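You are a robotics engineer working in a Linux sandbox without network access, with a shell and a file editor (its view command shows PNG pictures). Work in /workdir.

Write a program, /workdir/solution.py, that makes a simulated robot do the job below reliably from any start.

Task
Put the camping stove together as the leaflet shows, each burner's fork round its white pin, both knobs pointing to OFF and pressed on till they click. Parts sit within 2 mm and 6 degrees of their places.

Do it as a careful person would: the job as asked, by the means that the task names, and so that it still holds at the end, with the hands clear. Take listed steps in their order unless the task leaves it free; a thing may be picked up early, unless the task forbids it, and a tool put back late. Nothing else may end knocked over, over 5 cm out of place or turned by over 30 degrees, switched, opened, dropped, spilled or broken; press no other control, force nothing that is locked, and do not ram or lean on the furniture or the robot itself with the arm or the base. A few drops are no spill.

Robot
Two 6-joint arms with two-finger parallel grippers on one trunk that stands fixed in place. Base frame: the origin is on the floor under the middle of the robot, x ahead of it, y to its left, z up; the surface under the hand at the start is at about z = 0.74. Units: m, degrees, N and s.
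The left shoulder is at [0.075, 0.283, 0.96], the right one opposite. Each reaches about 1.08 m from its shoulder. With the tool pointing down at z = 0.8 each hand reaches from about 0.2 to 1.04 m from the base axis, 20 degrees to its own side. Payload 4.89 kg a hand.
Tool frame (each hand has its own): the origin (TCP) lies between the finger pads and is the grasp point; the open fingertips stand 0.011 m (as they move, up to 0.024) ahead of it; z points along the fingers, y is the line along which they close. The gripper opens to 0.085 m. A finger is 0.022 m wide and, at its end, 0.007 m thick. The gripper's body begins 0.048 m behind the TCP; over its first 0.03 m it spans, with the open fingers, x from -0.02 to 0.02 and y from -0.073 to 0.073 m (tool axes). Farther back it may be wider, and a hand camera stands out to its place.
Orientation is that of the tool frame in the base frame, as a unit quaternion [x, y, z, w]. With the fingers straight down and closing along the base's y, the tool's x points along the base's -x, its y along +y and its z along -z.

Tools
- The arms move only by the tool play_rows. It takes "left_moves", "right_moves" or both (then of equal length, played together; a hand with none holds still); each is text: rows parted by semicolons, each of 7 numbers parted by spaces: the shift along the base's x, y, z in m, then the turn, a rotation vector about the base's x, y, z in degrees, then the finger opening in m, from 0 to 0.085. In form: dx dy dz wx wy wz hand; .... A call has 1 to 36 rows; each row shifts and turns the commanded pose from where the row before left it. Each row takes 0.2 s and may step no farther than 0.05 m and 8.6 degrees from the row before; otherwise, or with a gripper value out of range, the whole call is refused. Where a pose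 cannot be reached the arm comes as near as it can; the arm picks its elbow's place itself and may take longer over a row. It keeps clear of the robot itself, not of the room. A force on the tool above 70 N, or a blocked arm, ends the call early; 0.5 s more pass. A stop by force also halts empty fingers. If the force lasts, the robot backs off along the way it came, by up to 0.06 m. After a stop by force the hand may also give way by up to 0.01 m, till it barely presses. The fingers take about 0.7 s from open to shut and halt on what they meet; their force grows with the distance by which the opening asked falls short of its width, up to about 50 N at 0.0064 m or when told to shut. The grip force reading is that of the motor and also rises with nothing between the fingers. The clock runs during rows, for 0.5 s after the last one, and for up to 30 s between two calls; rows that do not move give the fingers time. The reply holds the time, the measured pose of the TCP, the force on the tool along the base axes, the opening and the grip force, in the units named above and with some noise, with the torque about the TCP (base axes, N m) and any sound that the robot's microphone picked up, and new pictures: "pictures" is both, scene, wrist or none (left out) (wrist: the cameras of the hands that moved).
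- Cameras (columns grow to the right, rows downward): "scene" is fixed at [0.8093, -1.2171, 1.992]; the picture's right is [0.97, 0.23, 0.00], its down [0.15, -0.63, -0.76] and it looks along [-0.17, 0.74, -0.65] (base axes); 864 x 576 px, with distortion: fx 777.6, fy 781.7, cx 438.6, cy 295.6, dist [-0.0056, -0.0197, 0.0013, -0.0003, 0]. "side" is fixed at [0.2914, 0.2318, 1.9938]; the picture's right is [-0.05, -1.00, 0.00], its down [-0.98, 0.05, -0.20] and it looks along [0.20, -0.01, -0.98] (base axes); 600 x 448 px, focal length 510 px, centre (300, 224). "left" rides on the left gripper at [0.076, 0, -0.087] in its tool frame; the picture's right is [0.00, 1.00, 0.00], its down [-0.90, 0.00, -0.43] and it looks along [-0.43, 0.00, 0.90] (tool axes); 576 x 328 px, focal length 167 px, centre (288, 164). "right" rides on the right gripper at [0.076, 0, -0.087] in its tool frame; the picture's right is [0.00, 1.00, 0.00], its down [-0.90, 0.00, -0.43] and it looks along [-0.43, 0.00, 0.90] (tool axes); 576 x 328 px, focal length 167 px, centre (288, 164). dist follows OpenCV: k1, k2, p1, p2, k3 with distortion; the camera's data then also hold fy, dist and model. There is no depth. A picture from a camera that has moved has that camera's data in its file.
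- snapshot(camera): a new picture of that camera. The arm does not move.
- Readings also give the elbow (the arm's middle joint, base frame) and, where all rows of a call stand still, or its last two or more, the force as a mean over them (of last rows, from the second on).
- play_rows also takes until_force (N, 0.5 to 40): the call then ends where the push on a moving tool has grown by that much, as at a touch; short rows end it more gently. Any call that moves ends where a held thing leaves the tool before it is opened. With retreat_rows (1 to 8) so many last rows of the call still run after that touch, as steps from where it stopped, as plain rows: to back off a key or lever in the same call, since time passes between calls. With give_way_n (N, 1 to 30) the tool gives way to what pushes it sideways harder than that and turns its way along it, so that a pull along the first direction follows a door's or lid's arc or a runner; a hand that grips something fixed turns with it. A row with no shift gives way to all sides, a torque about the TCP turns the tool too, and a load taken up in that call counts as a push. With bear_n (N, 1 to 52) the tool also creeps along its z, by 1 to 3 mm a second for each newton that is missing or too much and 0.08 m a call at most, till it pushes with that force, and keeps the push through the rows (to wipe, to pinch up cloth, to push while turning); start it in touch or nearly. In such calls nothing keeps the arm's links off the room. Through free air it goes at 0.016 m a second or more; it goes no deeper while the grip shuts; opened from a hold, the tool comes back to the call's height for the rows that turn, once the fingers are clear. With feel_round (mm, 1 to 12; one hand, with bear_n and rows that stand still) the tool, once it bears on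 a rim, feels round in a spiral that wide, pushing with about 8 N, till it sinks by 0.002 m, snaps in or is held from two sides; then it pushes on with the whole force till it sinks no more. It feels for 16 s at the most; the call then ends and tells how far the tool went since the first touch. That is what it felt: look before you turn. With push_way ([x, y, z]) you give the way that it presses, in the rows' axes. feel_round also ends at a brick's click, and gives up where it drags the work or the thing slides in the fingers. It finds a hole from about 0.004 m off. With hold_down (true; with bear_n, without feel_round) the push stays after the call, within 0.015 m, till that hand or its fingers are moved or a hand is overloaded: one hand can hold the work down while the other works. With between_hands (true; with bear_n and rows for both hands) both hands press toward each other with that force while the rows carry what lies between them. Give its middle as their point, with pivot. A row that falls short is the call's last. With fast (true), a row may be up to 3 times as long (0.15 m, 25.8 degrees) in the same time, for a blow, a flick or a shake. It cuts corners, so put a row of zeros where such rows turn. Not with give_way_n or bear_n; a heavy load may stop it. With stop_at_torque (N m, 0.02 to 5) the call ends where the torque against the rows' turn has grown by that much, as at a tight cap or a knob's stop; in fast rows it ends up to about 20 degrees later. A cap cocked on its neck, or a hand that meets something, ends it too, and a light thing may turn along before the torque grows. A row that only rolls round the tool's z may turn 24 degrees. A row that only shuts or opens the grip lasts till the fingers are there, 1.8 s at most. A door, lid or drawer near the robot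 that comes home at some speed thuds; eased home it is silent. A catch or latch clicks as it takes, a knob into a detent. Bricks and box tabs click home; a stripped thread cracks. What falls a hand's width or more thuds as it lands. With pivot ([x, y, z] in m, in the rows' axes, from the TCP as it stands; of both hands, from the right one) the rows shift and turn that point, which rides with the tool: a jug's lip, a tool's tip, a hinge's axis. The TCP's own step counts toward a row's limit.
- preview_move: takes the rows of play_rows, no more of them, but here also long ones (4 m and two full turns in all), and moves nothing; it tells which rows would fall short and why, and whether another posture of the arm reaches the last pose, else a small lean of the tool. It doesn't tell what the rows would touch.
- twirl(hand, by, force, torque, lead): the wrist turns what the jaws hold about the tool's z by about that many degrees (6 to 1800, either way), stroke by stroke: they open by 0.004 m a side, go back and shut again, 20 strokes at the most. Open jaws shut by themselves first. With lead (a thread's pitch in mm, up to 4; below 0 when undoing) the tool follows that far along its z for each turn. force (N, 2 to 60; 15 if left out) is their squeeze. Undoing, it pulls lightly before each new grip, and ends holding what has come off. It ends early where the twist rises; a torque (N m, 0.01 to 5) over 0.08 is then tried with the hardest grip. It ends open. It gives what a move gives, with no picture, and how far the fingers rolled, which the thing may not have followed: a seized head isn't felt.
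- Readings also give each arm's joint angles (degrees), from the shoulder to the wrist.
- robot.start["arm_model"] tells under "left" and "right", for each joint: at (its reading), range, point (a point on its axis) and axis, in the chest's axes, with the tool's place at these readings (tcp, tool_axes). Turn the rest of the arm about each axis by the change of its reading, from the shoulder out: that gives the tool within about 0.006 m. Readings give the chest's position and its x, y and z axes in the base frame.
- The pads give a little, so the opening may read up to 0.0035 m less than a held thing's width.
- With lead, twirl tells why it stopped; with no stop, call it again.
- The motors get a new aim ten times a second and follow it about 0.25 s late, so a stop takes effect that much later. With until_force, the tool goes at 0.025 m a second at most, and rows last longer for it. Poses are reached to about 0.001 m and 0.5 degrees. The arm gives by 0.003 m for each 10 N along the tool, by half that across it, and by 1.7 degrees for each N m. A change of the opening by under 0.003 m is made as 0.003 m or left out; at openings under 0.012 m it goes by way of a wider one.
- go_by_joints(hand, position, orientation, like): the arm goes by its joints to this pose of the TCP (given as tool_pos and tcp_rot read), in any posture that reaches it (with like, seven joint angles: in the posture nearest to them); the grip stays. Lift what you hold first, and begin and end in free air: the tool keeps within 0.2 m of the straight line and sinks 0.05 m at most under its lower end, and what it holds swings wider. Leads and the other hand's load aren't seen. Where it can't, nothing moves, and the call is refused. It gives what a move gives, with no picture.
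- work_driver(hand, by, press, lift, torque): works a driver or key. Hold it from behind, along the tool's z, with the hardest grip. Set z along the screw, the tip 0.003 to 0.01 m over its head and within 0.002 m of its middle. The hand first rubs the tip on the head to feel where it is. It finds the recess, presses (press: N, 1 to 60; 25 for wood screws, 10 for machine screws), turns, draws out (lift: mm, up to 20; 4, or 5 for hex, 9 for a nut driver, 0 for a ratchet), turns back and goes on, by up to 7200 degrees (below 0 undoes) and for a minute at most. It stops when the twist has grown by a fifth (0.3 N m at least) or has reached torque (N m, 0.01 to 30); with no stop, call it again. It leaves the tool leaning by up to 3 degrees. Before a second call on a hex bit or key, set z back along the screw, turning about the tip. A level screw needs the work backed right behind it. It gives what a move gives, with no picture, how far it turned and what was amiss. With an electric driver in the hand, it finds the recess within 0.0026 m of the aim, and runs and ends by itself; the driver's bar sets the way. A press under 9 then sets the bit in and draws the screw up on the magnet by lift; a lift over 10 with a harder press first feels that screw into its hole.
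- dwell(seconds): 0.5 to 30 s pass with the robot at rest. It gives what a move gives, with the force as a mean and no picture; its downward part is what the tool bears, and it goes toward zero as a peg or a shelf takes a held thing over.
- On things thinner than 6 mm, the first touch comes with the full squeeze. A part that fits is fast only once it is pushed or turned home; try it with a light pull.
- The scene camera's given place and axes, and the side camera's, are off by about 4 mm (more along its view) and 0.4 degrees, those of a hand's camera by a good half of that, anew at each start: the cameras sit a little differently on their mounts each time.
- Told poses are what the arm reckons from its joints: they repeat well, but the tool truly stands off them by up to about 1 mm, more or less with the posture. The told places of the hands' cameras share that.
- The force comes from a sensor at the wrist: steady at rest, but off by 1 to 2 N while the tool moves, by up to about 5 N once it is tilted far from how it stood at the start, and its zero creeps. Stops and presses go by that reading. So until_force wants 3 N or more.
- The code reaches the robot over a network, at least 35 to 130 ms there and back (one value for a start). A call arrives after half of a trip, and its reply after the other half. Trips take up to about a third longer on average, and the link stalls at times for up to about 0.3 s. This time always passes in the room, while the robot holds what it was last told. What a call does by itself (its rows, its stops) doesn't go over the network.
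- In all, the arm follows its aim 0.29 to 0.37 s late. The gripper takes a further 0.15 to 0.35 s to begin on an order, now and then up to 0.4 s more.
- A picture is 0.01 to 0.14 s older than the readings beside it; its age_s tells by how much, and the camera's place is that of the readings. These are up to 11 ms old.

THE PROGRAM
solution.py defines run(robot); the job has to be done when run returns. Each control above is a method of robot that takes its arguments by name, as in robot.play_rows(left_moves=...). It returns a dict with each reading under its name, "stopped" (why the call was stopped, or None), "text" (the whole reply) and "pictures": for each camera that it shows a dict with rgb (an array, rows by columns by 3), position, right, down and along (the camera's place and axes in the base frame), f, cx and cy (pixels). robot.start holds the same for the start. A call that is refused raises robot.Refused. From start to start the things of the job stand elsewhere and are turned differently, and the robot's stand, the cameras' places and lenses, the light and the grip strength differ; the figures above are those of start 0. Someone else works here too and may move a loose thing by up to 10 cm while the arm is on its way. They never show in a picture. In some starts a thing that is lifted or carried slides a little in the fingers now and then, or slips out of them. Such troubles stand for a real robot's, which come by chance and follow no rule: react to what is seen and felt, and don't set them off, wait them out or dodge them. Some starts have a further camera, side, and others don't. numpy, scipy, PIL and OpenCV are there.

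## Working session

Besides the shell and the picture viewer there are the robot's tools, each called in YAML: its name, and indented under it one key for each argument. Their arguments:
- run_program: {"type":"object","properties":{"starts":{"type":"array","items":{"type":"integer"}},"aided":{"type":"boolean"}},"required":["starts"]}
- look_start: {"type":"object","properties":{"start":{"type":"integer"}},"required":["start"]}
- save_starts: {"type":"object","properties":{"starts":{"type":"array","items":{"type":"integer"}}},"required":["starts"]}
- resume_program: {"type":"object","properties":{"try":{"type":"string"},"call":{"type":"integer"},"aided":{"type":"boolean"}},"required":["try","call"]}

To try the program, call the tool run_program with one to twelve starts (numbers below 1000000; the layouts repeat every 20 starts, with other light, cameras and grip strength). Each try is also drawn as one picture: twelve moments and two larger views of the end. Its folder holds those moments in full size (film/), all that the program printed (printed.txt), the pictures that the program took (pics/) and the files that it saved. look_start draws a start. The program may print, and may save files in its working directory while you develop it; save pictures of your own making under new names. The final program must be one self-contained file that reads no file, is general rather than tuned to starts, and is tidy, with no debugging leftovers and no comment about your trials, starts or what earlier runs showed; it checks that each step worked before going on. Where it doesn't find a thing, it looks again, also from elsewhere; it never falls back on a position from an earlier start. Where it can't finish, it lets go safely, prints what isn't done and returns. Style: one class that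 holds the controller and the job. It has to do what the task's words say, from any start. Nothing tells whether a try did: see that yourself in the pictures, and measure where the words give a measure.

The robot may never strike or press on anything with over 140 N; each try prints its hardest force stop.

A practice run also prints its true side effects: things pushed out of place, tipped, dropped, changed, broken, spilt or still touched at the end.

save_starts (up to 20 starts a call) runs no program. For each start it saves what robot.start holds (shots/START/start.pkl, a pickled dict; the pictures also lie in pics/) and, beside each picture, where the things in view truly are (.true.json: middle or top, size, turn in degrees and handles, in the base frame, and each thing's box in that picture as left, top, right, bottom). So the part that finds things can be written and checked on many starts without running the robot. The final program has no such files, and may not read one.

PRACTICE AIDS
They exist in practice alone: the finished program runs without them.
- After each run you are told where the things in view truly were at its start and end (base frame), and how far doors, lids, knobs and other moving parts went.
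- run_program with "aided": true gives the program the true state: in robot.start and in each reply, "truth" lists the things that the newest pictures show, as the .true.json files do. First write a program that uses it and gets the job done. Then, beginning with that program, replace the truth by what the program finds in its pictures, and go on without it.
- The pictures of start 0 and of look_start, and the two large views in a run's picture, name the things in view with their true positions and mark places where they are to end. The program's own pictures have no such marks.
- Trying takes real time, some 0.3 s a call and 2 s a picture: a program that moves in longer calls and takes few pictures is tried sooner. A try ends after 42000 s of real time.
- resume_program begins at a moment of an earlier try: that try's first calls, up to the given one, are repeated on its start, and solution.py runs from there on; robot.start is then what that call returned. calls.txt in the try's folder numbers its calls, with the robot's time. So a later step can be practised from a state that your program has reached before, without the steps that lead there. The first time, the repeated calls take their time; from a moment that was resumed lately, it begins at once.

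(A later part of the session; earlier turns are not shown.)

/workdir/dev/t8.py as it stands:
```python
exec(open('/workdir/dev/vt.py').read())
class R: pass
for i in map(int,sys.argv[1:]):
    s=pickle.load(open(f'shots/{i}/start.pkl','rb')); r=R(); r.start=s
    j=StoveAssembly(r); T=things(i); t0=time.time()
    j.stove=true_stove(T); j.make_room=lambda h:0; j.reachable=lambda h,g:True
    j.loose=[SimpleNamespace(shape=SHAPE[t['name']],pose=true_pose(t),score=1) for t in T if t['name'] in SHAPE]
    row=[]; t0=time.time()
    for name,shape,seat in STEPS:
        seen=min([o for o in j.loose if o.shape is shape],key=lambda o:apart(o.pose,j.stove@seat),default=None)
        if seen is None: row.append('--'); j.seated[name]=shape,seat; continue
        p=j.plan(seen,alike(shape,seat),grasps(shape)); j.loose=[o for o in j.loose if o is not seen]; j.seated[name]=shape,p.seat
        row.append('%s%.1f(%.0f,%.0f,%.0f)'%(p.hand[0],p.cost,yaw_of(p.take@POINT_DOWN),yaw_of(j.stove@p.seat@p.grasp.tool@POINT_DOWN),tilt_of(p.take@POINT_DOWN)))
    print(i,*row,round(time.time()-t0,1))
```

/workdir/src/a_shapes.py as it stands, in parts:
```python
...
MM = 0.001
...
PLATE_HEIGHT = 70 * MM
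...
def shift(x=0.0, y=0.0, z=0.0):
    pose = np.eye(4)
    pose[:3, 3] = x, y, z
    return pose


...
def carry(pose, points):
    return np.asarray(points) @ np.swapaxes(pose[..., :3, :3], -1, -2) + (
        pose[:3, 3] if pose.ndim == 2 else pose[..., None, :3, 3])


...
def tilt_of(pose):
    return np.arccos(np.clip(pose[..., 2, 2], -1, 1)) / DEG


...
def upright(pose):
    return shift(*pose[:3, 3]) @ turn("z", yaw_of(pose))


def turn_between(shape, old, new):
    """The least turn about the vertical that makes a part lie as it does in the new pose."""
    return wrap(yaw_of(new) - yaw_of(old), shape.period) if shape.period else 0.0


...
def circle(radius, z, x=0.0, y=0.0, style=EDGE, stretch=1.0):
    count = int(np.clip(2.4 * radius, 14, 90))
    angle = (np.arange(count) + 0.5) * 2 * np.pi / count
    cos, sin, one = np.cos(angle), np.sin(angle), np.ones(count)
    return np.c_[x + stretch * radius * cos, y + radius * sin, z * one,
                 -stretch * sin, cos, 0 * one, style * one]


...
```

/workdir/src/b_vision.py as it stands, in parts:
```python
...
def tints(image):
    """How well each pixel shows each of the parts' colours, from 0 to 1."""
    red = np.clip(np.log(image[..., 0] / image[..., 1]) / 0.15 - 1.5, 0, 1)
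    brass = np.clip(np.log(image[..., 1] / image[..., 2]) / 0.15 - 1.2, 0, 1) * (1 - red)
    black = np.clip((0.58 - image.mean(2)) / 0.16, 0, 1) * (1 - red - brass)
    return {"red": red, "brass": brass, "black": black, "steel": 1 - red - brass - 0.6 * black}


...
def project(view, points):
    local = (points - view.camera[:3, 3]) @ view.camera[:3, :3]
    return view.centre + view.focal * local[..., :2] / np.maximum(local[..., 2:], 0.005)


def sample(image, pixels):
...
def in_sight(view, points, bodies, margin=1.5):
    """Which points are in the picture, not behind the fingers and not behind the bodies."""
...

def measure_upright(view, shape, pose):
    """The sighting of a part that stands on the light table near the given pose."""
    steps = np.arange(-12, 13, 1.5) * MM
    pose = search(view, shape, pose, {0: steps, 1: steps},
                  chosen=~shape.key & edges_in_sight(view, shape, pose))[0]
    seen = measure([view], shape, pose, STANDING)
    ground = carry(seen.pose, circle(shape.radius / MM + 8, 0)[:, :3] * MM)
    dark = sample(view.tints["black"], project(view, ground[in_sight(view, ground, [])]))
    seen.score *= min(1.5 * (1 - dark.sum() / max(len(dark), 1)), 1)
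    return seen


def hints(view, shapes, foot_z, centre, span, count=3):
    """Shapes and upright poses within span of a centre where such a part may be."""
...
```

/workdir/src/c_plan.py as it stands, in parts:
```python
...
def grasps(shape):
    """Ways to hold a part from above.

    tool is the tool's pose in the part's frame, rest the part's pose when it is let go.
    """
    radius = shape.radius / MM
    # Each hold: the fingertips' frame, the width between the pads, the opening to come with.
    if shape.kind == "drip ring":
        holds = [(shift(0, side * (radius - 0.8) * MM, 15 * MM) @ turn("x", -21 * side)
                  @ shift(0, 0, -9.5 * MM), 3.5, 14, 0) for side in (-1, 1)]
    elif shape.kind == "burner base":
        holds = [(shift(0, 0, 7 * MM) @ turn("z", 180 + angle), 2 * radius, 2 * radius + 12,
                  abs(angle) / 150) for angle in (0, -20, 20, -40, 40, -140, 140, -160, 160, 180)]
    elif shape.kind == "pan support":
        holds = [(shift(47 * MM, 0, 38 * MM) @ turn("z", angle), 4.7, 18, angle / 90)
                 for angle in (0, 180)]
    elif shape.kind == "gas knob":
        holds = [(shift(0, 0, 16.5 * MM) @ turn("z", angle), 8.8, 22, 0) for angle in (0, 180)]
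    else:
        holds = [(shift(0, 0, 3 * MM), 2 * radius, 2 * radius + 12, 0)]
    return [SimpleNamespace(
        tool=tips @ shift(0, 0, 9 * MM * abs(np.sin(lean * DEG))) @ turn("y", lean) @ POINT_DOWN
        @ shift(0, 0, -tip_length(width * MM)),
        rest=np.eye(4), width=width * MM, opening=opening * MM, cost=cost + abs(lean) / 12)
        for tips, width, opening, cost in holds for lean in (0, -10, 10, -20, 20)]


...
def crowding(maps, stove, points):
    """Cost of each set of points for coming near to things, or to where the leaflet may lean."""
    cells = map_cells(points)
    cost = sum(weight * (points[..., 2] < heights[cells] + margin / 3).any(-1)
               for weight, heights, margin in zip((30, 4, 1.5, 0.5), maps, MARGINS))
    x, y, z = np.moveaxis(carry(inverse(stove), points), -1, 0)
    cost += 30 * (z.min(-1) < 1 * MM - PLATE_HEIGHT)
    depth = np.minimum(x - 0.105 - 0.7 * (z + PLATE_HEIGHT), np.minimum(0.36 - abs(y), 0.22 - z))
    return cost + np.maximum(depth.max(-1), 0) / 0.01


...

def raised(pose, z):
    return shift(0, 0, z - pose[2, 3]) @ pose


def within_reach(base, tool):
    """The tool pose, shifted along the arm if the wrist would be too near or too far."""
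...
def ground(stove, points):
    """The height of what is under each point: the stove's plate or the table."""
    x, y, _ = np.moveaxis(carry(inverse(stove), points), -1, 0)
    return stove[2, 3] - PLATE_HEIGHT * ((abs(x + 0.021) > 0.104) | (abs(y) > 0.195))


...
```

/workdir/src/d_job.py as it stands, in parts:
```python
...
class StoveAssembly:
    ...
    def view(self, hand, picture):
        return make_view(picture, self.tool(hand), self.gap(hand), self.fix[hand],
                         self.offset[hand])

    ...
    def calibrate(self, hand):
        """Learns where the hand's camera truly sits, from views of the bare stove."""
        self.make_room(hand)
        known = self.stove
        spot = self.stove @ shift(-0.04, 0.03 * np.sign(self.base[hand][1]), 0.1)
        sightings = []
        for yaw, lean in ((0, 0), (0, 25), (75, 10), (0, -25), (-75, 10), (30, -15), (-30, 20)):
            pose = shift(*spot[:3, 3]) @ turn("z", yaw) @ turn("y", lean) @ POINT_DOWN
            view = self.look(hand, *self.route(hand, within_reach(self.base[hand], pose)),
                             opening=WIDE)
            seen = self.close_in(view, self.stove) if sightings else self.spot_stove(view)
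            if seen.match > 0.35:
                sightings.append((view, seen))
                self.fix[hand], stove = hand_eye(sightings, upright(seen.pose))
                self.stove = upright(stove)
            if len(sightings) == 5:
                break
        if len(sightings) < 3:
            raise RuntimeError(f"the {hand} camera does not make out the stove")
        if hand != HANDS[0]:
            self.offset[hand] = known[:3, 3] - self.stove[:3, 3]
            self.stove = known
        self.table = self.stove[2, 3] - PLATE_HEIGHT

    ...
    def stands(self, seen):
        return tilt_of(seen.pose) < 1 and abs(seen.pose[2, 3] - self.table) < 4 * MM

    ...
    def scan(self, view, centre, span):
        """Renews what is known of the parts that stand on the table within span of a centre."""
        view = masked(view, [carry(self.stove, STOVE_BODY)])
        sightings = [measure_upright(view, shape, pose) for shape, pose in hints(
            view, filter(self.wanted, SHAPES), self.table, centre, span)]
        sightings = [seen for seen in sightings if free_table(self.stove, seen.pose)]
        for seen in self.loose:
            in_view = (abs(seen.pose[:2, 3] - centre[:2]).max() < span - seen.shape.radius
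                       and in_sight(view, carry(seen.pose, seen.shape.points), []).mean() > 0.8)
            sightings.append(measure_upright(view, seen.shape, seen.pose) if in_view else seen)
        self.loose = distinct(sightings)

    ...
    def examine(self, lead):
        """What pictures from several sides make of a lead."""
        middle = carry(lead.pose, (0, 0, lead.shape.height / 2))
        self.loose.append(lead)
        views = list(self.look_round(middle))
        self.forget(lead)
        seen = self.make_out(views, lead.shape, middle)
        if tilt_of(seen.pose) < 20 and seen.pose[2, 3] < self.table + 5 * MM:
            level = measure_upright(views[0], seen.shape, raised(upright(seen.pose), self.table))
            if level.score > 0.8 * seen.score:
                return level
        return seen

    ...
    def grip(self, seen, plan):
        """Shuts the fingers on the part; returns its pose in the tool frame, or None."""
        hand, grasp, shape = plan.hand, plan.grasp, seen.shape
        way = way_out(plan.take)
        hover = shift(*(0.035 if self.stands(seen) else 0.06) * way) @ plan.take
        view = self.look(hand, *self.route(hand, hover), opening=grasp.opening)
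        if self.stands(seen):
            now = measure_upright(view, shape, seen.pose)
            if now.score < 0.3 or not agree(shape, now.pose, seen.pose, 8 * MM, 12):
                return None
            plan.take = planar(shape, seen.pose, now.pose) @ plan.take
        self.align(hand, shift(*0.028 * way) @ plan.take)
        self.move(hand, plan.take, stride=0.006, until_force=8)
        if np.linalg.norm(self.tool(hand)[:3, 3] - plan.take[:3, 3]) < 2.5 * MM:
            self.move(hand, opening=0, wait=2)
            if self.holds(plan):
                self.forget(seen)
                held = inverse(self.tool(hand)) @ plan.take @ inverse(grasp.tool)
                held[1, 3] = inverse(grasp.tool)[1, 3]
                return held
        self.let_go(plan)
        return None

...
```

```bash
cd /workdir; sed -i 's/cost += 30 \* (z.min(-1) < 1 \* MM - PLATE_HEIGHT)/cost += 30 * (z.min(-1) < 0.4 * MM - PLATE_HEIGHT)/' src/c_plan.py
(python3 dev/t8.py 0 1 2 3 4 5 6 7 8 9 > /tmp/a.txt 2>&1 &  python3 dev/t8.py 10 11 12 13 14 15 16 17 18 19 > /tmp/b.txt 2>&1; wait); cat /tmp/a.txt /tmp/b.txt
```

```text
0 l6.0(-1,0,21) l6.0(1,0,21) l0.6(-2,-0,0) l0.7(-47,-0,0) l0.5(0,0,0) l0.7(-1,0,0) l2.1(3,0,0) l2.1(7,0,0) l4.2(-117,45,0) r4.4(38,45,0) l0.1(35,0,0) l0.1(-19,0,0) 1.4
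1 l6.1(-16,0,21) l6.1(-13,0,21) l3.6(-77,40,20) r0.6(8,-0,0) l0.6(6,0,0) l0.6(3,0,0) l2.0(0,0,0) r2.2(-6,0,0) l2.2(-19,45,0) r0.9(-43,-45,0) l1.0(-103,0,0) r0.1(-20,0,0) 1.4
2 r6.2(14,-0,21) l6.1(-15,0,21) l1.1(-70,20,0) r2.6(137,-40,0) l0.5(1,0,0) l0.8(-36,0,0) l2.0(0,0,0) r2.2(-2,0,0) l2.2(-28,45,0) r0.7(-14,-45,0) r0.6(-1,0,0) l1.2(119,0,0) 1.2
3 l6.0(7,0,21) l6.2(-1,0,21) l1.8(3,-0,10) r1.1(52,-20,0) l0.5(-4,0,0) l2.2(-26,0,10) l2.4(0,0,0) r2.1(-2,0,0) l2.2(25,-45,0) r1.9(120,-45,0) l0.7(-40,0,0) l0.8(-87,0,0) 1.3
4 l6.1(1,0,21) l6.1(-12,0,21) l2.3(113,-40,0) r1.6(-85,40,0) l1.7(-84,0,0) l0.9(51,0,0) l2.1(2,0,0) r2.1(6,0,0) l2.2(-20,45,0) r0.9(-34,-45,0) l1.3(123,0,0) r2.7(7,180,0) 1.5
5 r6.1(4,-15,21) l6.0(-2,15,21) l1.2(76,-20,0) r0.8(26,20,0) l0.5(5,0,0) l0.7(3,0,0) l2.1(22,0,0) l2.1(-7,0,0) l2.3(37,45,0) r1.6(-91,-45,0) r1.9(-141,0,0) l0.7(88,0,0) 1.5
6 l6.1(-19,0,21) l6.0(-11,0,21) l2.9(-42,40,20) r2.4(130,-40,0) l0.8(52,0,0) l1.6(-20,0,10) l2.1(0,0,0) l2.0(-7,0,0) l2.2(-2,-45,0) r1.4(88,-45,0) l1.3(123,0,0) r2.1(-155,0,0) 1.4
7 l6.0(2,0,21) l6.0(1,0,21) l2.0(-82,40,0) l1.0(63,-20,0) l0.5(-1,0,0) l0.5(2,0,0) l3.0(5,0,10) l2.1(-4,0,0) l2.4(42,45,0) l1.0(-37,45,0) l0.5(-70,0,0) r0.5(-65,0,0) 1.3
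8 l6.1(5,0,21) l6.1(-10,0,21) l1.1(49,-0,0) l1.5(-81,40,0) l0.5(24,0,0) l0.7(-3,0,0) l2.1(5,0,0) l2.1(-1,0,0) l2.3(44,45,0) r2.1(-123,-45,0) l0.6(-74,0,0) r0.4(65,0,0) 1.4
9 l6.2(-26,0,21) l6.0(-2,0,21) l2.7(-49,20,20) r1.2(-69,20,0) l0.5(-2,0,0) l1.6(-8,0,10) l2.3(-43,0,0) l2.2(-0,0,0) l2.3(-40,45,0) r0.8(39,-45,0) l1.8(78,0,10) r0.7(90,0,0) 1.4
10 l6.1(4,0,21) l6.0(4,0,21) l1.5(-72,40,0) l0.9(60,-0,0) l0.5(2,0,0) l0.7(-24,0,0) l2.1(-5,0,0) l2.1(2,0,0) l2.3(34,45,0) r1.1(-38,-45,0) l2.0(150,0,0) r1.0(-92,0,0) 1.4
11 l6.3(11,15,21) l6.2(8,15,21) l0.7(-5,-0,0) r1.8(67,-40,0) l0.8(5,0,0) l1.0(-7,0,0) l2.2(3,0,0) l2.5(2,0,0) l3.3(-71,45,0) r2.2(-46,-45,0) l0.4(53,0,0) r3.6(110,0,0) 1.3
12 r6.3(37,-0,21) l6.1(-7,0,21) l4.8(-119,20,20) r1.4(-87,20,0) l0.7(7,0,0) l1.8(-5,0,10) l2.4(-4,0,0) r2.0(-5,0,0) l2.6(74,-45,0) r0.8(-32,-45,0) l0.9(-96,0,0) r4.5(2,180,20) 1.2
13 l6.0(2,0,21) l6.1(-4,0,21) l7.0(141,-40,20) r1.3(80,-20,0) l0.5(3,0,0) l1.6(-3,0,10) l2.1(1,0,0) r2.0(4,0,0) l2.2(29,45,0) r1.0(-57,-45,0) l3.8(-157,0,0) r0.3(-59,0,0) 1.3
14 l6.0(8,0,21) l6.0(2,0,21) l4.7(-39,-40,20) r2.7(139,-40,0) l0.5(5,0,0) l0.6(7,0,0) l2.1(-1,0,0) l2.1(-1,0,0) l2.5(42,45,0) r5.4(-128,-45,0) l0.6(88,0,0) r0.4(50,0,0) 1.3
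15 l6.2(-31,-15,21) l6.1(-13,0,21) l2.5(-62,40,10) l0.6(-23,-0,0) l0.6(-4,0,0) l3.9(-20,0,20) l3.4(-45,0,10) l2.2(2,0,0) l2.3(41,-45,0) r0.7(-11,-45,0) l0.2(-29,0,0) r0.1(-31,0,0) 1.4
16 l6.1(-8,0,21) l6.0(-4,0,21) l2.5(42,40,10) l1.1(-64,20,0) l0.5(-3,0,0) l2.1(-12,0,10) l2.1(3,0,0) l2.1(2,0,0) l2.3(42,-45,0) r0.7(-2,-45,0) l5.7(31,180,0) r2.9(-27,180,0) 1.3
17 l6.0(9,0,21) l6.0(-10,0,21) l1.6(82,-40,0) r1.9(-100,40,0) l0.5(7,0,0) l0.8(36,0,0) l2.1(-19,0,0) l2.1(6,0,0) l2.3(29,45,0) r1.0(-30,-45,0) l1.3(123,0,0) r0.8(-89,0,0) 1.4
18 r6.1(12,-0,21) l6.1(-12,0,21) l2.2(-62,40,10) r2.4(124,-40,0) l0.5(-5,0,0) l0.7(23,0,0) l2.1(-23,0,0) l2.1(2,0,0) l2.8(85,45,0) r0.7(21,-45,0) r0.3(52,0,0) l0.6(87,0,0) 1.4
19 l6.1(17,-15,21) l6.0(-2,0,21) l2.5(16,-0,20) r1.3(75,-20,0) l0.6(-4,0,0) l3.2(-13,0,20) l3.0(-1,0,10) l2.0(0,0,0) l2.3(43,-45,0) r0.8(-31,-45,0) l0.6(64,0,0) r0.1(31,0,0) 1.4
```

```bash
cd /workdir; python3 - <<'E'
p='src/c_plan.py'; s=open(p).read()
s=s.replace("cost += 30 * (z.min(-1) < 0.4 * MM - PLATE_HEIGHT)","cost += 30 * (z.min(-1) < -0.5 * MM - PLATE_HEIGHT)")
s=s.replace('''                  @ shift(0, 0, -9.5 * MM), 3.5, 14, 0) for side in (-1, 1)]''','''                  @ shift(0, 0, -depth * MM), 3.5, 14, cost)
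                 for side in (-1, 1) for depth, cost in ((9.5, 0), (6.5, 8))]''')
open(p,'w').write(s)
p='src/b_vision.py'; s=open(p).read()
s=s.replace('''def measure_upright(view, shape, pose):
    """The sighting of a part that stands on the light table near the given pose."""
    steps = np.arange(-12, 13, 1.5) * MM
''','''def measure_upright(view, shape, pose, table):
    """The sighting of a part that stands on the light table near the given pose."""
    steps = np.arange(-12, 13, 1.5) * MM
    pose = raised(upright(pose), table)
''')
s=s.replace('''    ground = carry(seen.pose, circle(shape.radius / MM + 8, 0)[:, :3] * MM)
    dark = sample(view.tints["black"], project(view, ground[in_sight(view, ground, [])]))''','''    around = carry(seen.pose, circle(shape.radius / MM + 8, 0)[:, :3] * MM)
    dark = sample(view.tints["black"], project(view, around[in_sight(view, around, [])]))''')
open(p,'w').write(s)
p='src/c_plan.py'; s=open(p).read()
r='''def raised(pose, z):
    return shift(0, 0, z - pose[2, 3]) @ pose


'''
assert r in s; s=s.replace(r,''); open(p,'w').write(s)
p='src/a_shapes.py'; s=open(p).read()
s=s.replace('def turn_between(',r+'def turn_between('); open(p,'w').write(s)
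p='src/d_job.py'; s=open(p).read()
s=s.replace("sightings = [measure_upright(view, shape, pose) for shape, pose in hints(","sightings = [measure_upright(view, shape, pose, self.table) for shape, pose in hints(")
s=s.replace("            sightings.append(measure_upright(view, seen.shape, seen.pose) if in_view else seen)","            sightings.append(\n                measure_upright(view, seen.shape, seen.pose, self.table) if in_view else seen)")
s=s.replace("measure_upright(views[0], seen.shape, raised(upright(seen.pose), self.table))","measure_upright(views[0], seen.shape, seen.pose, self.table)")
s=s.replace("now = measure_upright(view, shape, seen.pose)","now = measure_upright(view, shape, seen.pose, self.table)")
s=s.replace("return tilt_of(seen.pose) < 1 and abs(","return tilt_of(seen.pose) < 0.6 and abs(")
open(p,'w').write(s)
E
sh dev/build.sh; cat > dev/sum.sh <<'E'
#!/bin/sh
# dev/sum.sh RUN : notable lines of each try
cd /workdir/runs
for d in $(ls -d $1_* | sort -V); do echo "## $d $(tail -1 $d/trace.txt)"; grep -E "STOP|SHORT|NOT SIT|FOUND|ASIDE|LIFT|Stopped|Not done|loaded|grip .* False|down .* False|place .* False|plan .* None|SLID|DROP" $d/trace.txt | cut -c1-${2:-170} | sed 's/; the commanded pose is now the measured one//' | head -${3:-14}; done
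E
chmod +x dev/sum.sh
```

```text
1617 solution.py
```

run_program:
  starts: [28,29,30,31,32,33,34,35,36,37,38,39]
  aided: true

```text
start 28: the program ran to its end; ended at 636 s after 249 calls; force stops 0; side effects: none; picture: runs/012_start28/film.png
truly, at the start (base frame, m): large drip ring middle [0.5, -0.318, 0.747], turned 95.0 degrees; large burner base middle [0.381, 0.404, 0.751], turned -41.0 degrees; large flame ring middle [0.391, 0.006, 0.746], turned -6.0 degrees; large burner top middle [0.393, 0.171, 0.747], turned -25.0 degrees; pan support middle [0.594, 0.552, 0.766], turned -1.0 degrees; small drip ring middle [0.413, 0.521, 0.747], turned -85.0 degrees; small burner base middle [0.449, -0.123, 0.751], turned 149.0 degrees; small flame ring middle [0.41, 0.293, 0.746], turned 57.0 degrees; small burner top middle [0.407, 0.083, 0.747], turned 29.0 degrees; pan support middle [0.693, -0.162, 0.766], turned -78.0 degrees; gas knob middle [0.389, 0.613, 0.753], turned -164.0 degrees; gas knob middle [0.632, -0.327, 0.753], turned -25.0 degrees; camping stove middle [0.577, 0.15, 0.791], turned -90.0 degrees; leaflet middle [0.856, 0.183, 0.873], turned -87.0 degrees
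truly, at the end (base frame, m): large drip ring middle [0.59, 0.25, 0.817], turned 79.0 degrees; large burner base middle [0.584, 0.25, 0.829], turned -90.0 degrees; large flame ring middle [0.59, 0.249, 0.841], turned -59.0 degrees; large burner top middle [0.59, 0.25, 0.849], turned -25.0 degrees; pan support middle [0.59, 0.25, 0.836], turned 0.0 degrees; small drip ring middle [0.589, 0.049, 0.817], turned -69.0 degrees; small burner base middle [0.584, 0.05, 0.829], turned -90.0 degrees; small flame ring middle [0.59, 0.05, 0.841], turned 58.0 degrees; small burner top middle [0.59, 0.05, 0.849], turned 30.0 degrees; pan support middle [0.59, 0.05, 0.836], turned 1.0 degrees; gas knob middle [0.488, 0.195, 0.825], turned -89.0 degrees; gas knob middle [0.488, 0.105, 0.825], turned -90.0 degrees
The stove is assembled.

start 29: the program ran to its end; ended at 563 s after 218 calls; force stops 0; side effects: none; picture: runs/012_start29/film.png
truly, at the start (base frame, m): large drip ring middle [0.367, -0.343, 0.747], turned 139.0 degrees; large burner base middle [0.311, 0.363, 0.751], turned -159.0 degrees; large flame ring middle [0.33, -0.003, 0.746], turned -107.0 degrees; large burner top middle [0.44, 0.38, 0.747], turned 107.0 degrees; pan support middle [0.616, 0.404, 0.766], turned -85.0 degrees; small drip ring middle [0.457, 0.621, 0.747], turned -122.0 degrees; small burner base middle [0.345, -0.145, 0.751], turned -179.0 degrees; small flame ring middle [0.329, 0.262, 0.746], turned 22.0 degrees; small burner top middle [0.331, 0.162, 0.747], turned 135.0 degrees; pan support middle [0.547, -0.212, 0.766], turned -96.0 degrees; gas knob middle [0.358, 0.476, 0.753], turned -12.0 degrees; gas knob middle [0.521, -0.391, 0.753],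 turned 0.0 degrees; camping stove middle [0.527, 0.1, 0.791], turned -90.0 degrees; leaflet middle [0.796, -0.024, 0.873], turned -98.0 degrees
truly, at the end (base frame, m): large drip ring middle [0.54, 0.2, 0.817], turned 109.0 degrees; large burner base middle [0.534, 0.2, 0.829], turned -89.0 degrees; large flame ring middle [0.54, 0.2, 0.841], turned -107.0 degrees; large burner top middle [0.541, 0.2, 0.849], turned 151.0 degrees; pan support middle [0.54, 0.2, 0.836], turned 0.0 degrees; small drip ring middle [0.54, 0.0, 0.817], turned -123.0 degrees; small burner base middle [0.534, 0.0, 0.829], turned -89.0 degrees; small flame ring middle [0.54, 0.0, 0.841], turned 22.0 degrees; small burner top middle [0.54, 0.0, 0.849], turned 134.0 degrees; pan support middle [0.54, 0.0, 0.836], turned 0.0 degrees; gas knob middle [0.438, 0.145, 0.825], turned -90.0 degrees; gas knob middle [0.438, 0.055, 0.825], turned -90.0 degrees
The stove is assembled.

start 30: the program ran to its end; ended at 534 s after 211 calls; force stops 0; side effects: none; picture: runs/012_start30/film.png
truly, at the start (base frame, m): large drip ring middle [0.473, -0.263, 0.747], turned 79.0 degrees; large burner base middle [0.404, 0.47, 0.751], turned 158.0 degrees; large flame ring middle [0.439, 0.052, 0.746], turned -73.0 degrees; large burner top middle [0.423, 0.328, 0.747], turned 25.0 degrees; pan support middle [0.668, 0.539, 0.766], turned -101.0 degrees; small drip ring middle [0.491, 0.639, 0.747], turned 34.0 degrees; small burner base middle [0.488, -0.084, 0.751], turned -30.0 degrees; small flame ring middle [0.492, 0.445, 0.746], turned 96.0 degrees; small burner top middle [0.399, -0.097, 0.747], turned 17.0 degrees; pan support middle [0.665, -0.121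, 0.766], turned -173.0 degrees; gas knob middle [0.747, 0.741, 0.753], turned 60.0 degrees; gas knob middle [0.749, -0.263, 0.753], turned 178.0 degrees; camping stove middle [0.627, 0.2, 0.791], turned -90.0 degrees; leaflet middle [0.918, 0.287, 0.873], turned -84.0 degrees
truly, at the end (base frame, m): large drip ring middle [0.639, 0.3, 0.817], turned 80.0 degrees; large burner base middle [0.634, 0.3, 0.829], turned -90.0 degrees; large flame ring middle [0.64, 0.299, 0.841], turned -73.0 degrees; large burner top middle [0.64, 0.3, 0.849], turned 26.0 degrees; pan support middle [0.64, 0.3, 0.836], turned -90.0 degrees; small drip ring middle [0.64, 0.101, 0.817], turned 35.0 degrees; small burner base middle [0.634, 0.1, 0.829], turned -90.0 degrees; small flame ring middle [0.64, 0.1, 0.841], turned 126.0 degrees; small burner top middle [0.64, 0.1, 0.849], turned 17.0 degrees; pan support middle [0.64, 0.1, 0.836], turned -180.0 degrees; gas knob middle [0.538, 0.245, 0.825], turned -90.0 degrees; gas knob middle [0.538, 0.155, 0.825], turned -90.0 degrees
The stove is assembled.

start 31: the program ran to its end; ended at 651 s after 248 calls; force stops 0; side effects: none; picture: runs/012_start31/film.png
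truly, at the start (base frame, m): large drip ring middle [0.609, -0.324, 0.747], turned -109.0 degrees; large burner base middle [0.606, 0.516, 0.751], turned -95.0 degrees; large flame ring middle [0.604, 0.012, 0.746], turned 170.0 degrees; large burner top middle [0.609, 0.398, 0.747], turned -57.0 degrees; pan support middle [0.885, 0.485, 0.766], turned 64.0 degrees; small drip ring middle [0.647, 0.632, 0.747], turned -172.0 degrees; small burner base middle [0.675, -0.447, 0.751], turned 17.0 degrees; small flame ring middle [0.569, 0.309, 0.746], turned 8.0 degrees; small burner top middle [0.568, 0.13, 0.747], turned -28.0 degrees; pan support middle [0.787, -0.213, 0.766], turned -91.0 degrees; gas knob middle [0.743, 0.494, 0.753], turned -37.0 degrees; gas knob middle [0.898, -0.243, 0.753], turned 20.0 degrees; camping stove middle [0.777, 0.1, 0.791], turned -90.0 degrees
truly, at the end (base frame, m): large drip ring middle [0.79, 0.2, 0.817], turned -108.0 degrees; large burner base middle [0.784, 0.2, 0.829], turned -90.0 degrees; large flame ring middle [0.79, 0.2, 0.841], turned 169.0 degrees; large burner top middle [0.79, 0.199, 0.849], turned -74.0 degrees; pan support middle [0.79, 0.199, 0.836], turned -180.0 degrees; small drip ring middle [0.79, 0.0, 0.817], turned -172.0 degrees; small burner base middle [0.784, 0.0, 0.829], turned -90.0 degrees; small flame ring middle [0.789, 0.0, 0.841], turned 8.0 degrees; small burner top middle [0.789, -0.001, 0.849], turned -31.0 degrees; pan support middle [0.79, 0.0, 0.836], turned -90.0 degrees; gas knob middle [0.688, 0.145, 0.825], turned -89.0 degrees; gas knob middle [0.688, 0.055, 0.825], turned -91.0 degrees
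The stove is assembled.

start 32: the program ran to its end; ended at 527 s after 208 calls; force stops 0; side effects: none; picture: runs/012_start32/film.png
truly, at the start (base frame, m): large drip ring middle [0.325, -0.324, 0.747], turned -68.0 degrees; large burner base middle [0.33, 0.377, 0.751], turned 131.0 degrees; large flame ring middle [0.266, -0.072, 0.746], turned 112.0 degrees; large burner top middle [0.267, 0.166, 0.747], turned -49.0 degrees; pan support middle [0.629, 0.469, 0.766], turned 119.0 degrees; small drip ring middle [0.332, 0.565, 0.747], turned 143.0 degrees; small burner base middle [0.351, -0.152, 0.751], turned 163.0 degrees; small flame ring middle [0.303, 0.272, 0.746], turned 100.0 degrees; small burner top middle [0.247, 0.051, 0.747], turned 85.0 degrees; pan support middle [0.59, -0.288, 0.766], turned 13.0 degrees; gas knob middle [0.43, 0.371, 0.753], turned 174.0 degrees; gas knob middle [0.312, -0.43, 0.753], turned 92.0 degrees; leaflet middle [0.758, 0.12, 0.873], turned -93.0 degrees; camping stove middle [0.477, 0.1, 0.791], turned -90.0 degrees
truly, at the end (base frame, m): large drip ring middle [0.49, 0.199, 0.817], turned -99.0 degrees; large burner base middle [0.484, 0.2, 0.829], turned -90.0 degrees; large flame ring middle [0.49, 0.2, 0.841], turned 112.0 degrees; large burner top middle [0.49, 0.2, 0.849], turned -49.0 degrees; pan support middle [0.49, 0.2, 0.836], turned 0.0 degrees; small drip ring middle [0.49, 0.001, 0.817], turned 158.0 degrees; small burner base middle [0.484, 0.0, 0.829], turned -90.0 degrees; small flame ring middle [0.49, 0.0, 0.841], turned 115.0 degrees; small burner top middle [0.489, 0.0, 0.849], turned 85.0 degrees; pan support middle [0.491, 0.0, 0.836], turned 0.0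 degrees; gas knob middle [0.388, 0.145, 0.825], turned -90.0 degrees; gas knob middle [0.388, 0.055, 0.825], turned -89.0 degrees
The stove is assembled.

start 33: the program ran to its end; ended at 656 s after 245 calls; force stops 0; side effects: none; picture: runs/012_start33/film.png
truly, at the start (base frame, m): large drip ring middle [0.363, -0.24, 0.747], turned 92.0 degrees; large burner base middle [0.453, 0.356, 0.751], turned 91.0 degrees; large flame ring middle [0.289, -0.033, 0.746], turned 63.0 degrees; large burner top middle [0.365, 0.168, 0.747], turned -89.0 degrees; pan support middle [0.608, 0.435, 0.766], turned 164.0 degrees; small drip ring middle [0.409, 0.491, 0.747], turned -4.0 degrees; small burner base middle [0.302, -0.126, 0.751], turned 10.0 degrees; small flame ring middle [0.31, 0.251, 0.746], turned -108.0 degrees; small burner top middle [0.348, 0.077, 0.747], turned 19.0 degrees; pan support middle [0.62, -0.221, 0.766], turned -102.0 degrees; gas knob middle [0.412, 0.611, 0.753], turned 113.0 degrees; gas knob middle [0.568, -0.391, 0.753], turned -149.0 degrees; camping stove middle [0.527, 0.1, 0.791], turned -90.0 degrees; leaflet middle [0.834, 0.063, 0.873], turned -94.0 degrees
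truly, at the end (base frame, m): large drip ring middle [0.539, 0.2, 0.817], turned 92.0 degrees; large burner base middle [0.534, 0.2, 0.829], turned -90.0 degrees; large flame ring middle [0.54, 0.2, 0.841], turned 63.0 degrees; large burner top middle [0.54, 0.201, 0.849], turned -89.0 degrees; pan support middle [0.541, 0.2, 0.836], turned -180.0 degrees; small drip ring middle [0.54, 0.001, 0.817], turned 9.0 degrees; small burner base middle [0.534, 0.001, 0.829], turned -90.0 degrees; small flame ring middle [0.54, 0.001, 0.841], turned -108.0 degrees; small burner top middle [0.54, 0.0, 0.849], turned 19.0 degrees; pan support middle [0.54, 0.0, 0.836], turned -90.0 degrees; gas knob middle [0.438, 0.145, 0.825], turned -90.0 degrees; gas knob middle [0.438, 0.055, 0.825], turned -90.0 degrees
The stove is assembled.

start 34: the program ran to its end; ended at 597 s after 215 calls; force stops 0; side effects: none; picture: runs/012_start34/film.png
truly, at the start (base frame, m): large drip ring middle [0.444, -0.251, 0.747], turned 173.0 degrees; large burner base middle [0.585, 0.459, 0.751], turned -89.0 degrees; large flame ring middle [0.436, 0.047, 0.746], turned -55.0 degrees; large burner top middle [0.443, 0.305, 0.747], turned -76.0 degrees; pan support middle [0.707, 0.642, 0.766], turned -93.0 degrees; small drip ring middle [0.437, 0.652, 0.747], turned -103.0 degrees; small burner base middle [0.563, -0.133, 0.751], turned 89.0 degrees; small flame ring middle [0.477, 0.54, 0.746], turned -8.0 degrees; small burner top middle [0.434, 0.135, 0.747], turned -166.0 degrees; pan support middle [0.82, -0.097, 0.766], turned -83.0 degrees; gas knob middle [0.578, 0.601, 0.753], turned -2.0 degrees; gas knob middle [0.69, -0.271, 0.753], turned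 -40.0 degrees; camping stove middle [0.627, 0.2, 0.791], turned -90.0 degrees; leaflet middle [0.894, 0.305, 0.873], turned -95.0 degrees
truly, at the end (base frame, m): large drip ring middle [0.64, 0.299, 0.817], turned 173.0 degrees; large burner base middle [0.634, 0.3, 0.829], turned -90.0 degrees; large flame ring middle [0.639, 0.3, 0.841], turned -54.0 degrees; large burner top middle [0.64, 0.3, 0.849], turned -75.0 degrees; pan support middle [0.639, 0.3, 0.836], turned -90.0 degrees; small drip ring middle [0.641, 0.1, 0.817], turned -103.0 degrees; small burner base middle [0.634, 0.1, 0.829], turned -90.0 degrees; small flame ring middle [0.64, 0.1, 0.841], turned -9.0 degrees; small burner top middle [0.64, 0.099, 0.849], turned -166.0 degrees; pan support middle [0.64, 0.1, 0.836], turned 0.0 degrees; gas knob middle [0.538, 0.245, 0.825], turned -90.0 degrees; gas knob middle [0.538, 0.155, 0.825], turned -90.0 degrees
The stove is assembled.

start 35: the program ran to its end; ended at 510 s after 210 calls; force stops 0; side effects: none; picture: runs/012_start35/film.png
truly, at the start (base frame, m): large drip ring middle [0.357, -0.327, 0.747], turned -91.0 degrees; large burner base middle [0.36, 0.411, 0.751], turned 168.0 degrees; large flame ring middle [0.309, 0.058, 0.746], turned -154.0 degrees; large burner top middle [0.266, 0.229, 0.747], turned -75.0 degrees; pan support middle [0.566, 0.472, 0.766], turned -4.0 degrees; small drip ring middle [0.31, 0.6, 0.747], turned -58.0 degrees; small burner base middle [0.279, -0.039, 0.751], turned -113.0 degrees; small flame ring middle [0.265, 0.359, 0.746], turned -95.0 degrees; small burner top middle [0.272, 0.148, 0.747], turned 77.0 degrees; pan support middle [0.545, -0.195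, 0.766], turned 124.0 degrees; gas knob middle [0.442, 0.679, 0.753], turned -119.0 degrees; gas knob middle [0.588, -0.395, 0.753], turned -121.0 degrees; leaflet middle [0.777, 0.096, 0.873], turned -95.0 degrees; camping stove middle [0.477, 0.15, 0.791], turned -90.0 degrees
truly, at the end (base frame, m): large drip ring middle [0.49, 0.25, 0.817], turned -77.0 degrees; large burner base middle [0.483, 0.25, 0.829], turned -89.0 degrees; large flame ring middle [0.49, 0.25, 0.841], turned -155.0 degrees; large burner top middle [0.489, 0.25, 0.849], turned -30.0 degrees; pan support middle [0.49, 0.25, 0.836], turned 0.0 degrees; small drip ring middle [0.49, 0.049, 0.817], turned -44.0 degrees; small burner base middle [0.484, 0.05, 0.829], turned -90.0 degrees; small flame ring middle [0.49, 0.05, 0.841], turned -79.0 degrees; small burner top middle [0.489, 0.05, 0.849], turned 77.0 degrees; pan support middle [0.49, 0.051, 0.836], turned 90.0 degrees; gas knob middle [0.388, 0.195, 0.825], turned -90.0 degrees; gas knob middle [0.388, 0.105, 0.825], turned -90.0 degrees
The stove is assembled.

start 36: the program ran to its end; ended at 515 s after 220 calls; force stops 0; side effects: none; picture: runs/012_start36/film.png
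truly, at the start (base frame, m): large drip ring middle [0.302, -0.241, 0.747], turned -128.0 degrees; large burner base middle [0.432, 0.421, 0.751], turned -88.0 degrees; large flame ring middle [0.351, 0.031, 0.746], turned -108.0 degrees; large burner top middle [0.364, 0.208, 0.747], turned -87.0 degrees; pan support middle [0.613, 0.443, 0.766], turned -93.0 degrees; small drip ring middle [0.432, 0.608, 0.747], turned 86.0 degrees; small burner base middle [0.431, -0.139, 0.751], turned -174.0 degrees; small flame ring middle [0.322, 0.346, 0.746], turned -162.0 degrees; small burner top middle [0.304, 0.13, 0.747], turned 32.0 degrees; pan support middle [0.606, -0.24, 0.766], turned -137.0 degrees; gas knob middle [0.67, 0.628, 0.753], turned 121.0 degrees; gas knob middle [0.426, -0.365, 0.753], turned 63.0 degrees; camping stove middle [0.527, 0.15, 0.791], turned -90.0 degrees; leaflet middle [0.844, 0.072, 0.873], turned -90.0 degrees
truly, at the end (base frame, m): large drip ring middle [0.54, 0.25, 0.817], turned -112.0 degrees; large burner base middle [0.533, 0.25, 0.829], turned -89.0 degrees; large flame ring middle [0.54, 0.25, 0.841], turned -108.0 degrees; large burner top middle [0.54, 0.25, 0.849], turned -87.0 degrees; pan support middle [0.54, 0.25, 0.836], turned 180.0 degrees; small drip ring middle [0.539, 0.05, 0.817], turned 86.0 degrees; small burner base middle [0.534, 0.05, 0.829], turned -90.0 degrees; small flame ring middle [0.539, 0.05, 0.841], turned -146.0 degrees; small burner top middle [0.539, 0.05, 0.849], turned 32.0 degrees; pan support middle [0.54, 0.05, 0.836], turned -180.0 degrees; gas knob middle [0.438, 0.195, 0.825], turned -90.0 degrees; gas knob middle [0.438, 0.105, 0.825], turned -90.0 degrees
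The stove is assembled.

start 37: the program ran to its end; ended at 535 s after 217 calls; force stops 0; side effects: none; picture: runs/012_start37/film.png
truly, at the start (base frame, m): large drip ring middle [0.464, -0.181, 0.747], turned 144.0 degrees; large burner base middle [0.441, 0.396, 0.751], turned 32.0 degrees; large flame ring middle [0.457, 0.009, 0.746], turned 82.0 degrees; large burner top middle [0.415, 0.216, 0.747], turned 176.0 degrees; pan support middle [0.621, 0.455, 0.766], turned -106.0 degrees; small drip ring middle [0.448, 0.566, 0.747], turned -85.0 degrees; small burner base middle [0.49, -0.368, 0.751], turned 130.0 degrees; small flame ring middle [0.426, 0.295, 0.746], turned -114.0 degrees; small burner top middle [0.443, 0.141, 0.747], turned -174.0 degrees; pan support middle [0.659, -0.192, 0.766], turned -75.0 degrees; gas knob middle [0.548, 0.685, 0.753], turned 33.0 degrees; gas knob middle [0.579, -0.335, 0.753], turned -179.0 degrees; camping stove middle [0.627, 0.15, 0.791], turned -90.0 degrees
truly, at the end (base frame, m): large drip ring middle [0.641, 0.25, 0.817], turned 145.0 degrees; large burner base middle [0.634, 0.25, 0.829], turned -90.0 degrees; large flame ring middle [0.64, 0.249, 0.841], turned 82.0 degrees; large burner top middle [0.64, 0.249, 0.849], turned -169.0 degrees; pan support middle [0.639, 0.25, 0.836], turned -90.0 degrees; small drip ring middle [0.64, 0.05, 0.817], turned -83.0 degrees; small burner base middle [0.634, 0.05, 0.829], turned -90.0 degrees; small flame ring middle [0.64, 0.05, 0.841], turned -144.0 degrees; small burner top middle [0.64, 0.05, 0.849], turned -174.0 degrees; pan support middle [0.64, 0.05, 0.836], turned -90.0 degrees; gas knob middle [0.538, 0.195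, 0.825], turned -90.0 degrees; gas knob middle [0.538, 0.105, 0.825], turned -90.0 degrees
The stove is assembled.

start 38: the program ran to its end; ended at 640 s after 242 calls; force stops 0; side effects: none; picture: runs/012_start38/film.png
truly, at the start (base frame, m): large drip ring middle [0.391, -0.458, 0.747], turned -108.0 degrees; large burner base middle [0.312, 0.258, 0.751], turned 168.0 degrees; large flame ring middle [0.347, -0.088, 0.746], turned 100.0 degrees; large burner top middle [0.341, 0.021, 0.747], turned 7.0 degrees; pan support middle [0.669, 0.389, 0.766], turned -140.0 degrees; small drip ring middle [0.412, 0.432, 0.747], turned 63.0 degrees; small burner base middle [0.353, -0.239, 0.751], turned 74.0 degrees; small flame ring middle [0.351, 0.173, 0.746], turned -97.0 degrees; small burner top middle [0.326, 0.105, 0.747], turned 77.0 degrees; pan support middle [0.589, -0.299, 0.766], turned -24.0 degrees; gas knob middle [0.655, 0.543, 0.753], turned -3.0 degrees; gas knob middle [0.436, -0.219, 0.753], turned -38.0 degrees; camping stove middle [0.527, 0.05, 0.791], turned -90.0 degrees; leaflet middle [0.834, -0.017, 0.873], turned -91.0 degrees
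truly, at the end (base frame, m): large drip ring middle [0.54, 0.151, 0.817], turned -119.0 degrees; large burner base middle [0.534, 0.15, 0.829], turned -90.0 degrees; large flame ring middle [0.54, 0.15, 0.841], turned 97.0 degrees; large burner top middle [0.54, 0.15, 0.849], turned 22.0 degrees; pan support middle [0.539, 0.15, 0.836], turned 180.0 degrees; small drip ring middle [0.54, -0.049, 0.817], turned 79.0 degrees; small burner base middle [0.534, -0.05, 0.829], turned -91.0 degrees; small flame ring middle [0.54, -0.05, 0.841], turned -82.0 degrees; small burner top middle [0.54, -0.05, 0.849], turned 78.0 degrees; pan support middle [0.54, -0.049, 0.836], turned -90.0 degrees; gas knob middle [0.438, 0.005, 0.825], turned -90.0 degrees; gas knob middle [0.438, 0.095, 0.825], turned -90.0 degrees
The stove is assembled.

start 39: the program ran to its end; ended at 519 s after 213 calls; force stops 0; side effects: none; picture: runs/012_start39/film.png
truly, at the start (base frame, m): large drip ring middle [0.368, -0.198, 0.747], turned 92.0 degrees; large burner base middle [0.291, 0.46, 0.751], turned -74.0 degrees; large flame ring middle [0.301, 0.11, 0.746], turned 86.0 degrees; large burner top middle [0.288, 0.207, 0.747], turned -106.0 degrees; pan support middle [0.617, 0.542, 0.766], turned 178.0 degrees; small drip ring middle [0.35, 0.636, 0.747], turned 133.0 degrees; small burner base middle [0.258, -0.086, 0.751], turned 5.0 degrees; small flame ring middle [0.274, 0.356, 0.746], turned 62.0 degrees; small burner top middle [0.286, -0.006, 0.747], turned 150.0 degrees; pan support middle [0.571, -0.197, 0.766], turned 104.0 degrees; gas knob middle [0.435, 0.425, 0.753], turned -26.0 degrees; gas knob middle [0.601, -0.342, 0.753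], turned -59.0 degrees; leaflet middle [0.749, 0.165, 0.873], turned -99.0 degrees; camping stove middle [0.477, 0.15, 0.791], turned -90.0 degrees
truly, at the end (base frame, m): large drip ring middle [0.49, 0.251, 0.817], turned 48.0 degrees; large burner base middle [0.484, 0.25, 0.829], turned -91.0 degrees; large flame ring middle [0.49, 0.25, 0.841], turned 86.0 degrees; large burner top middle [0.49, 0.25, 0.849], turned -106.0 degrees; pan support middle [0.49, 0.25, 0.836], turned 90.0 degrees; small drip ring middle [0.49, 0.051, 0.817], turned 134.0 degrees; small burner base middle [0.484, 0.05, 0.829], turned -90.0 degrees; small flame ring middle [0.49, 0.05, 0.841], turned 77.0 degrees; small burner top middle [0.489, 0.049, 0.849], turned 150.0 degrees; pan support middle [0.49, 0.05, 0.836], turned 91.0 degrees; gas knob middle [0.388, 0.195, 0.825], turned -89.0 degrees; gas knob middle [0.388, 0.105, 0.825], turned -90.0 degrees
The stove is assembled.
```

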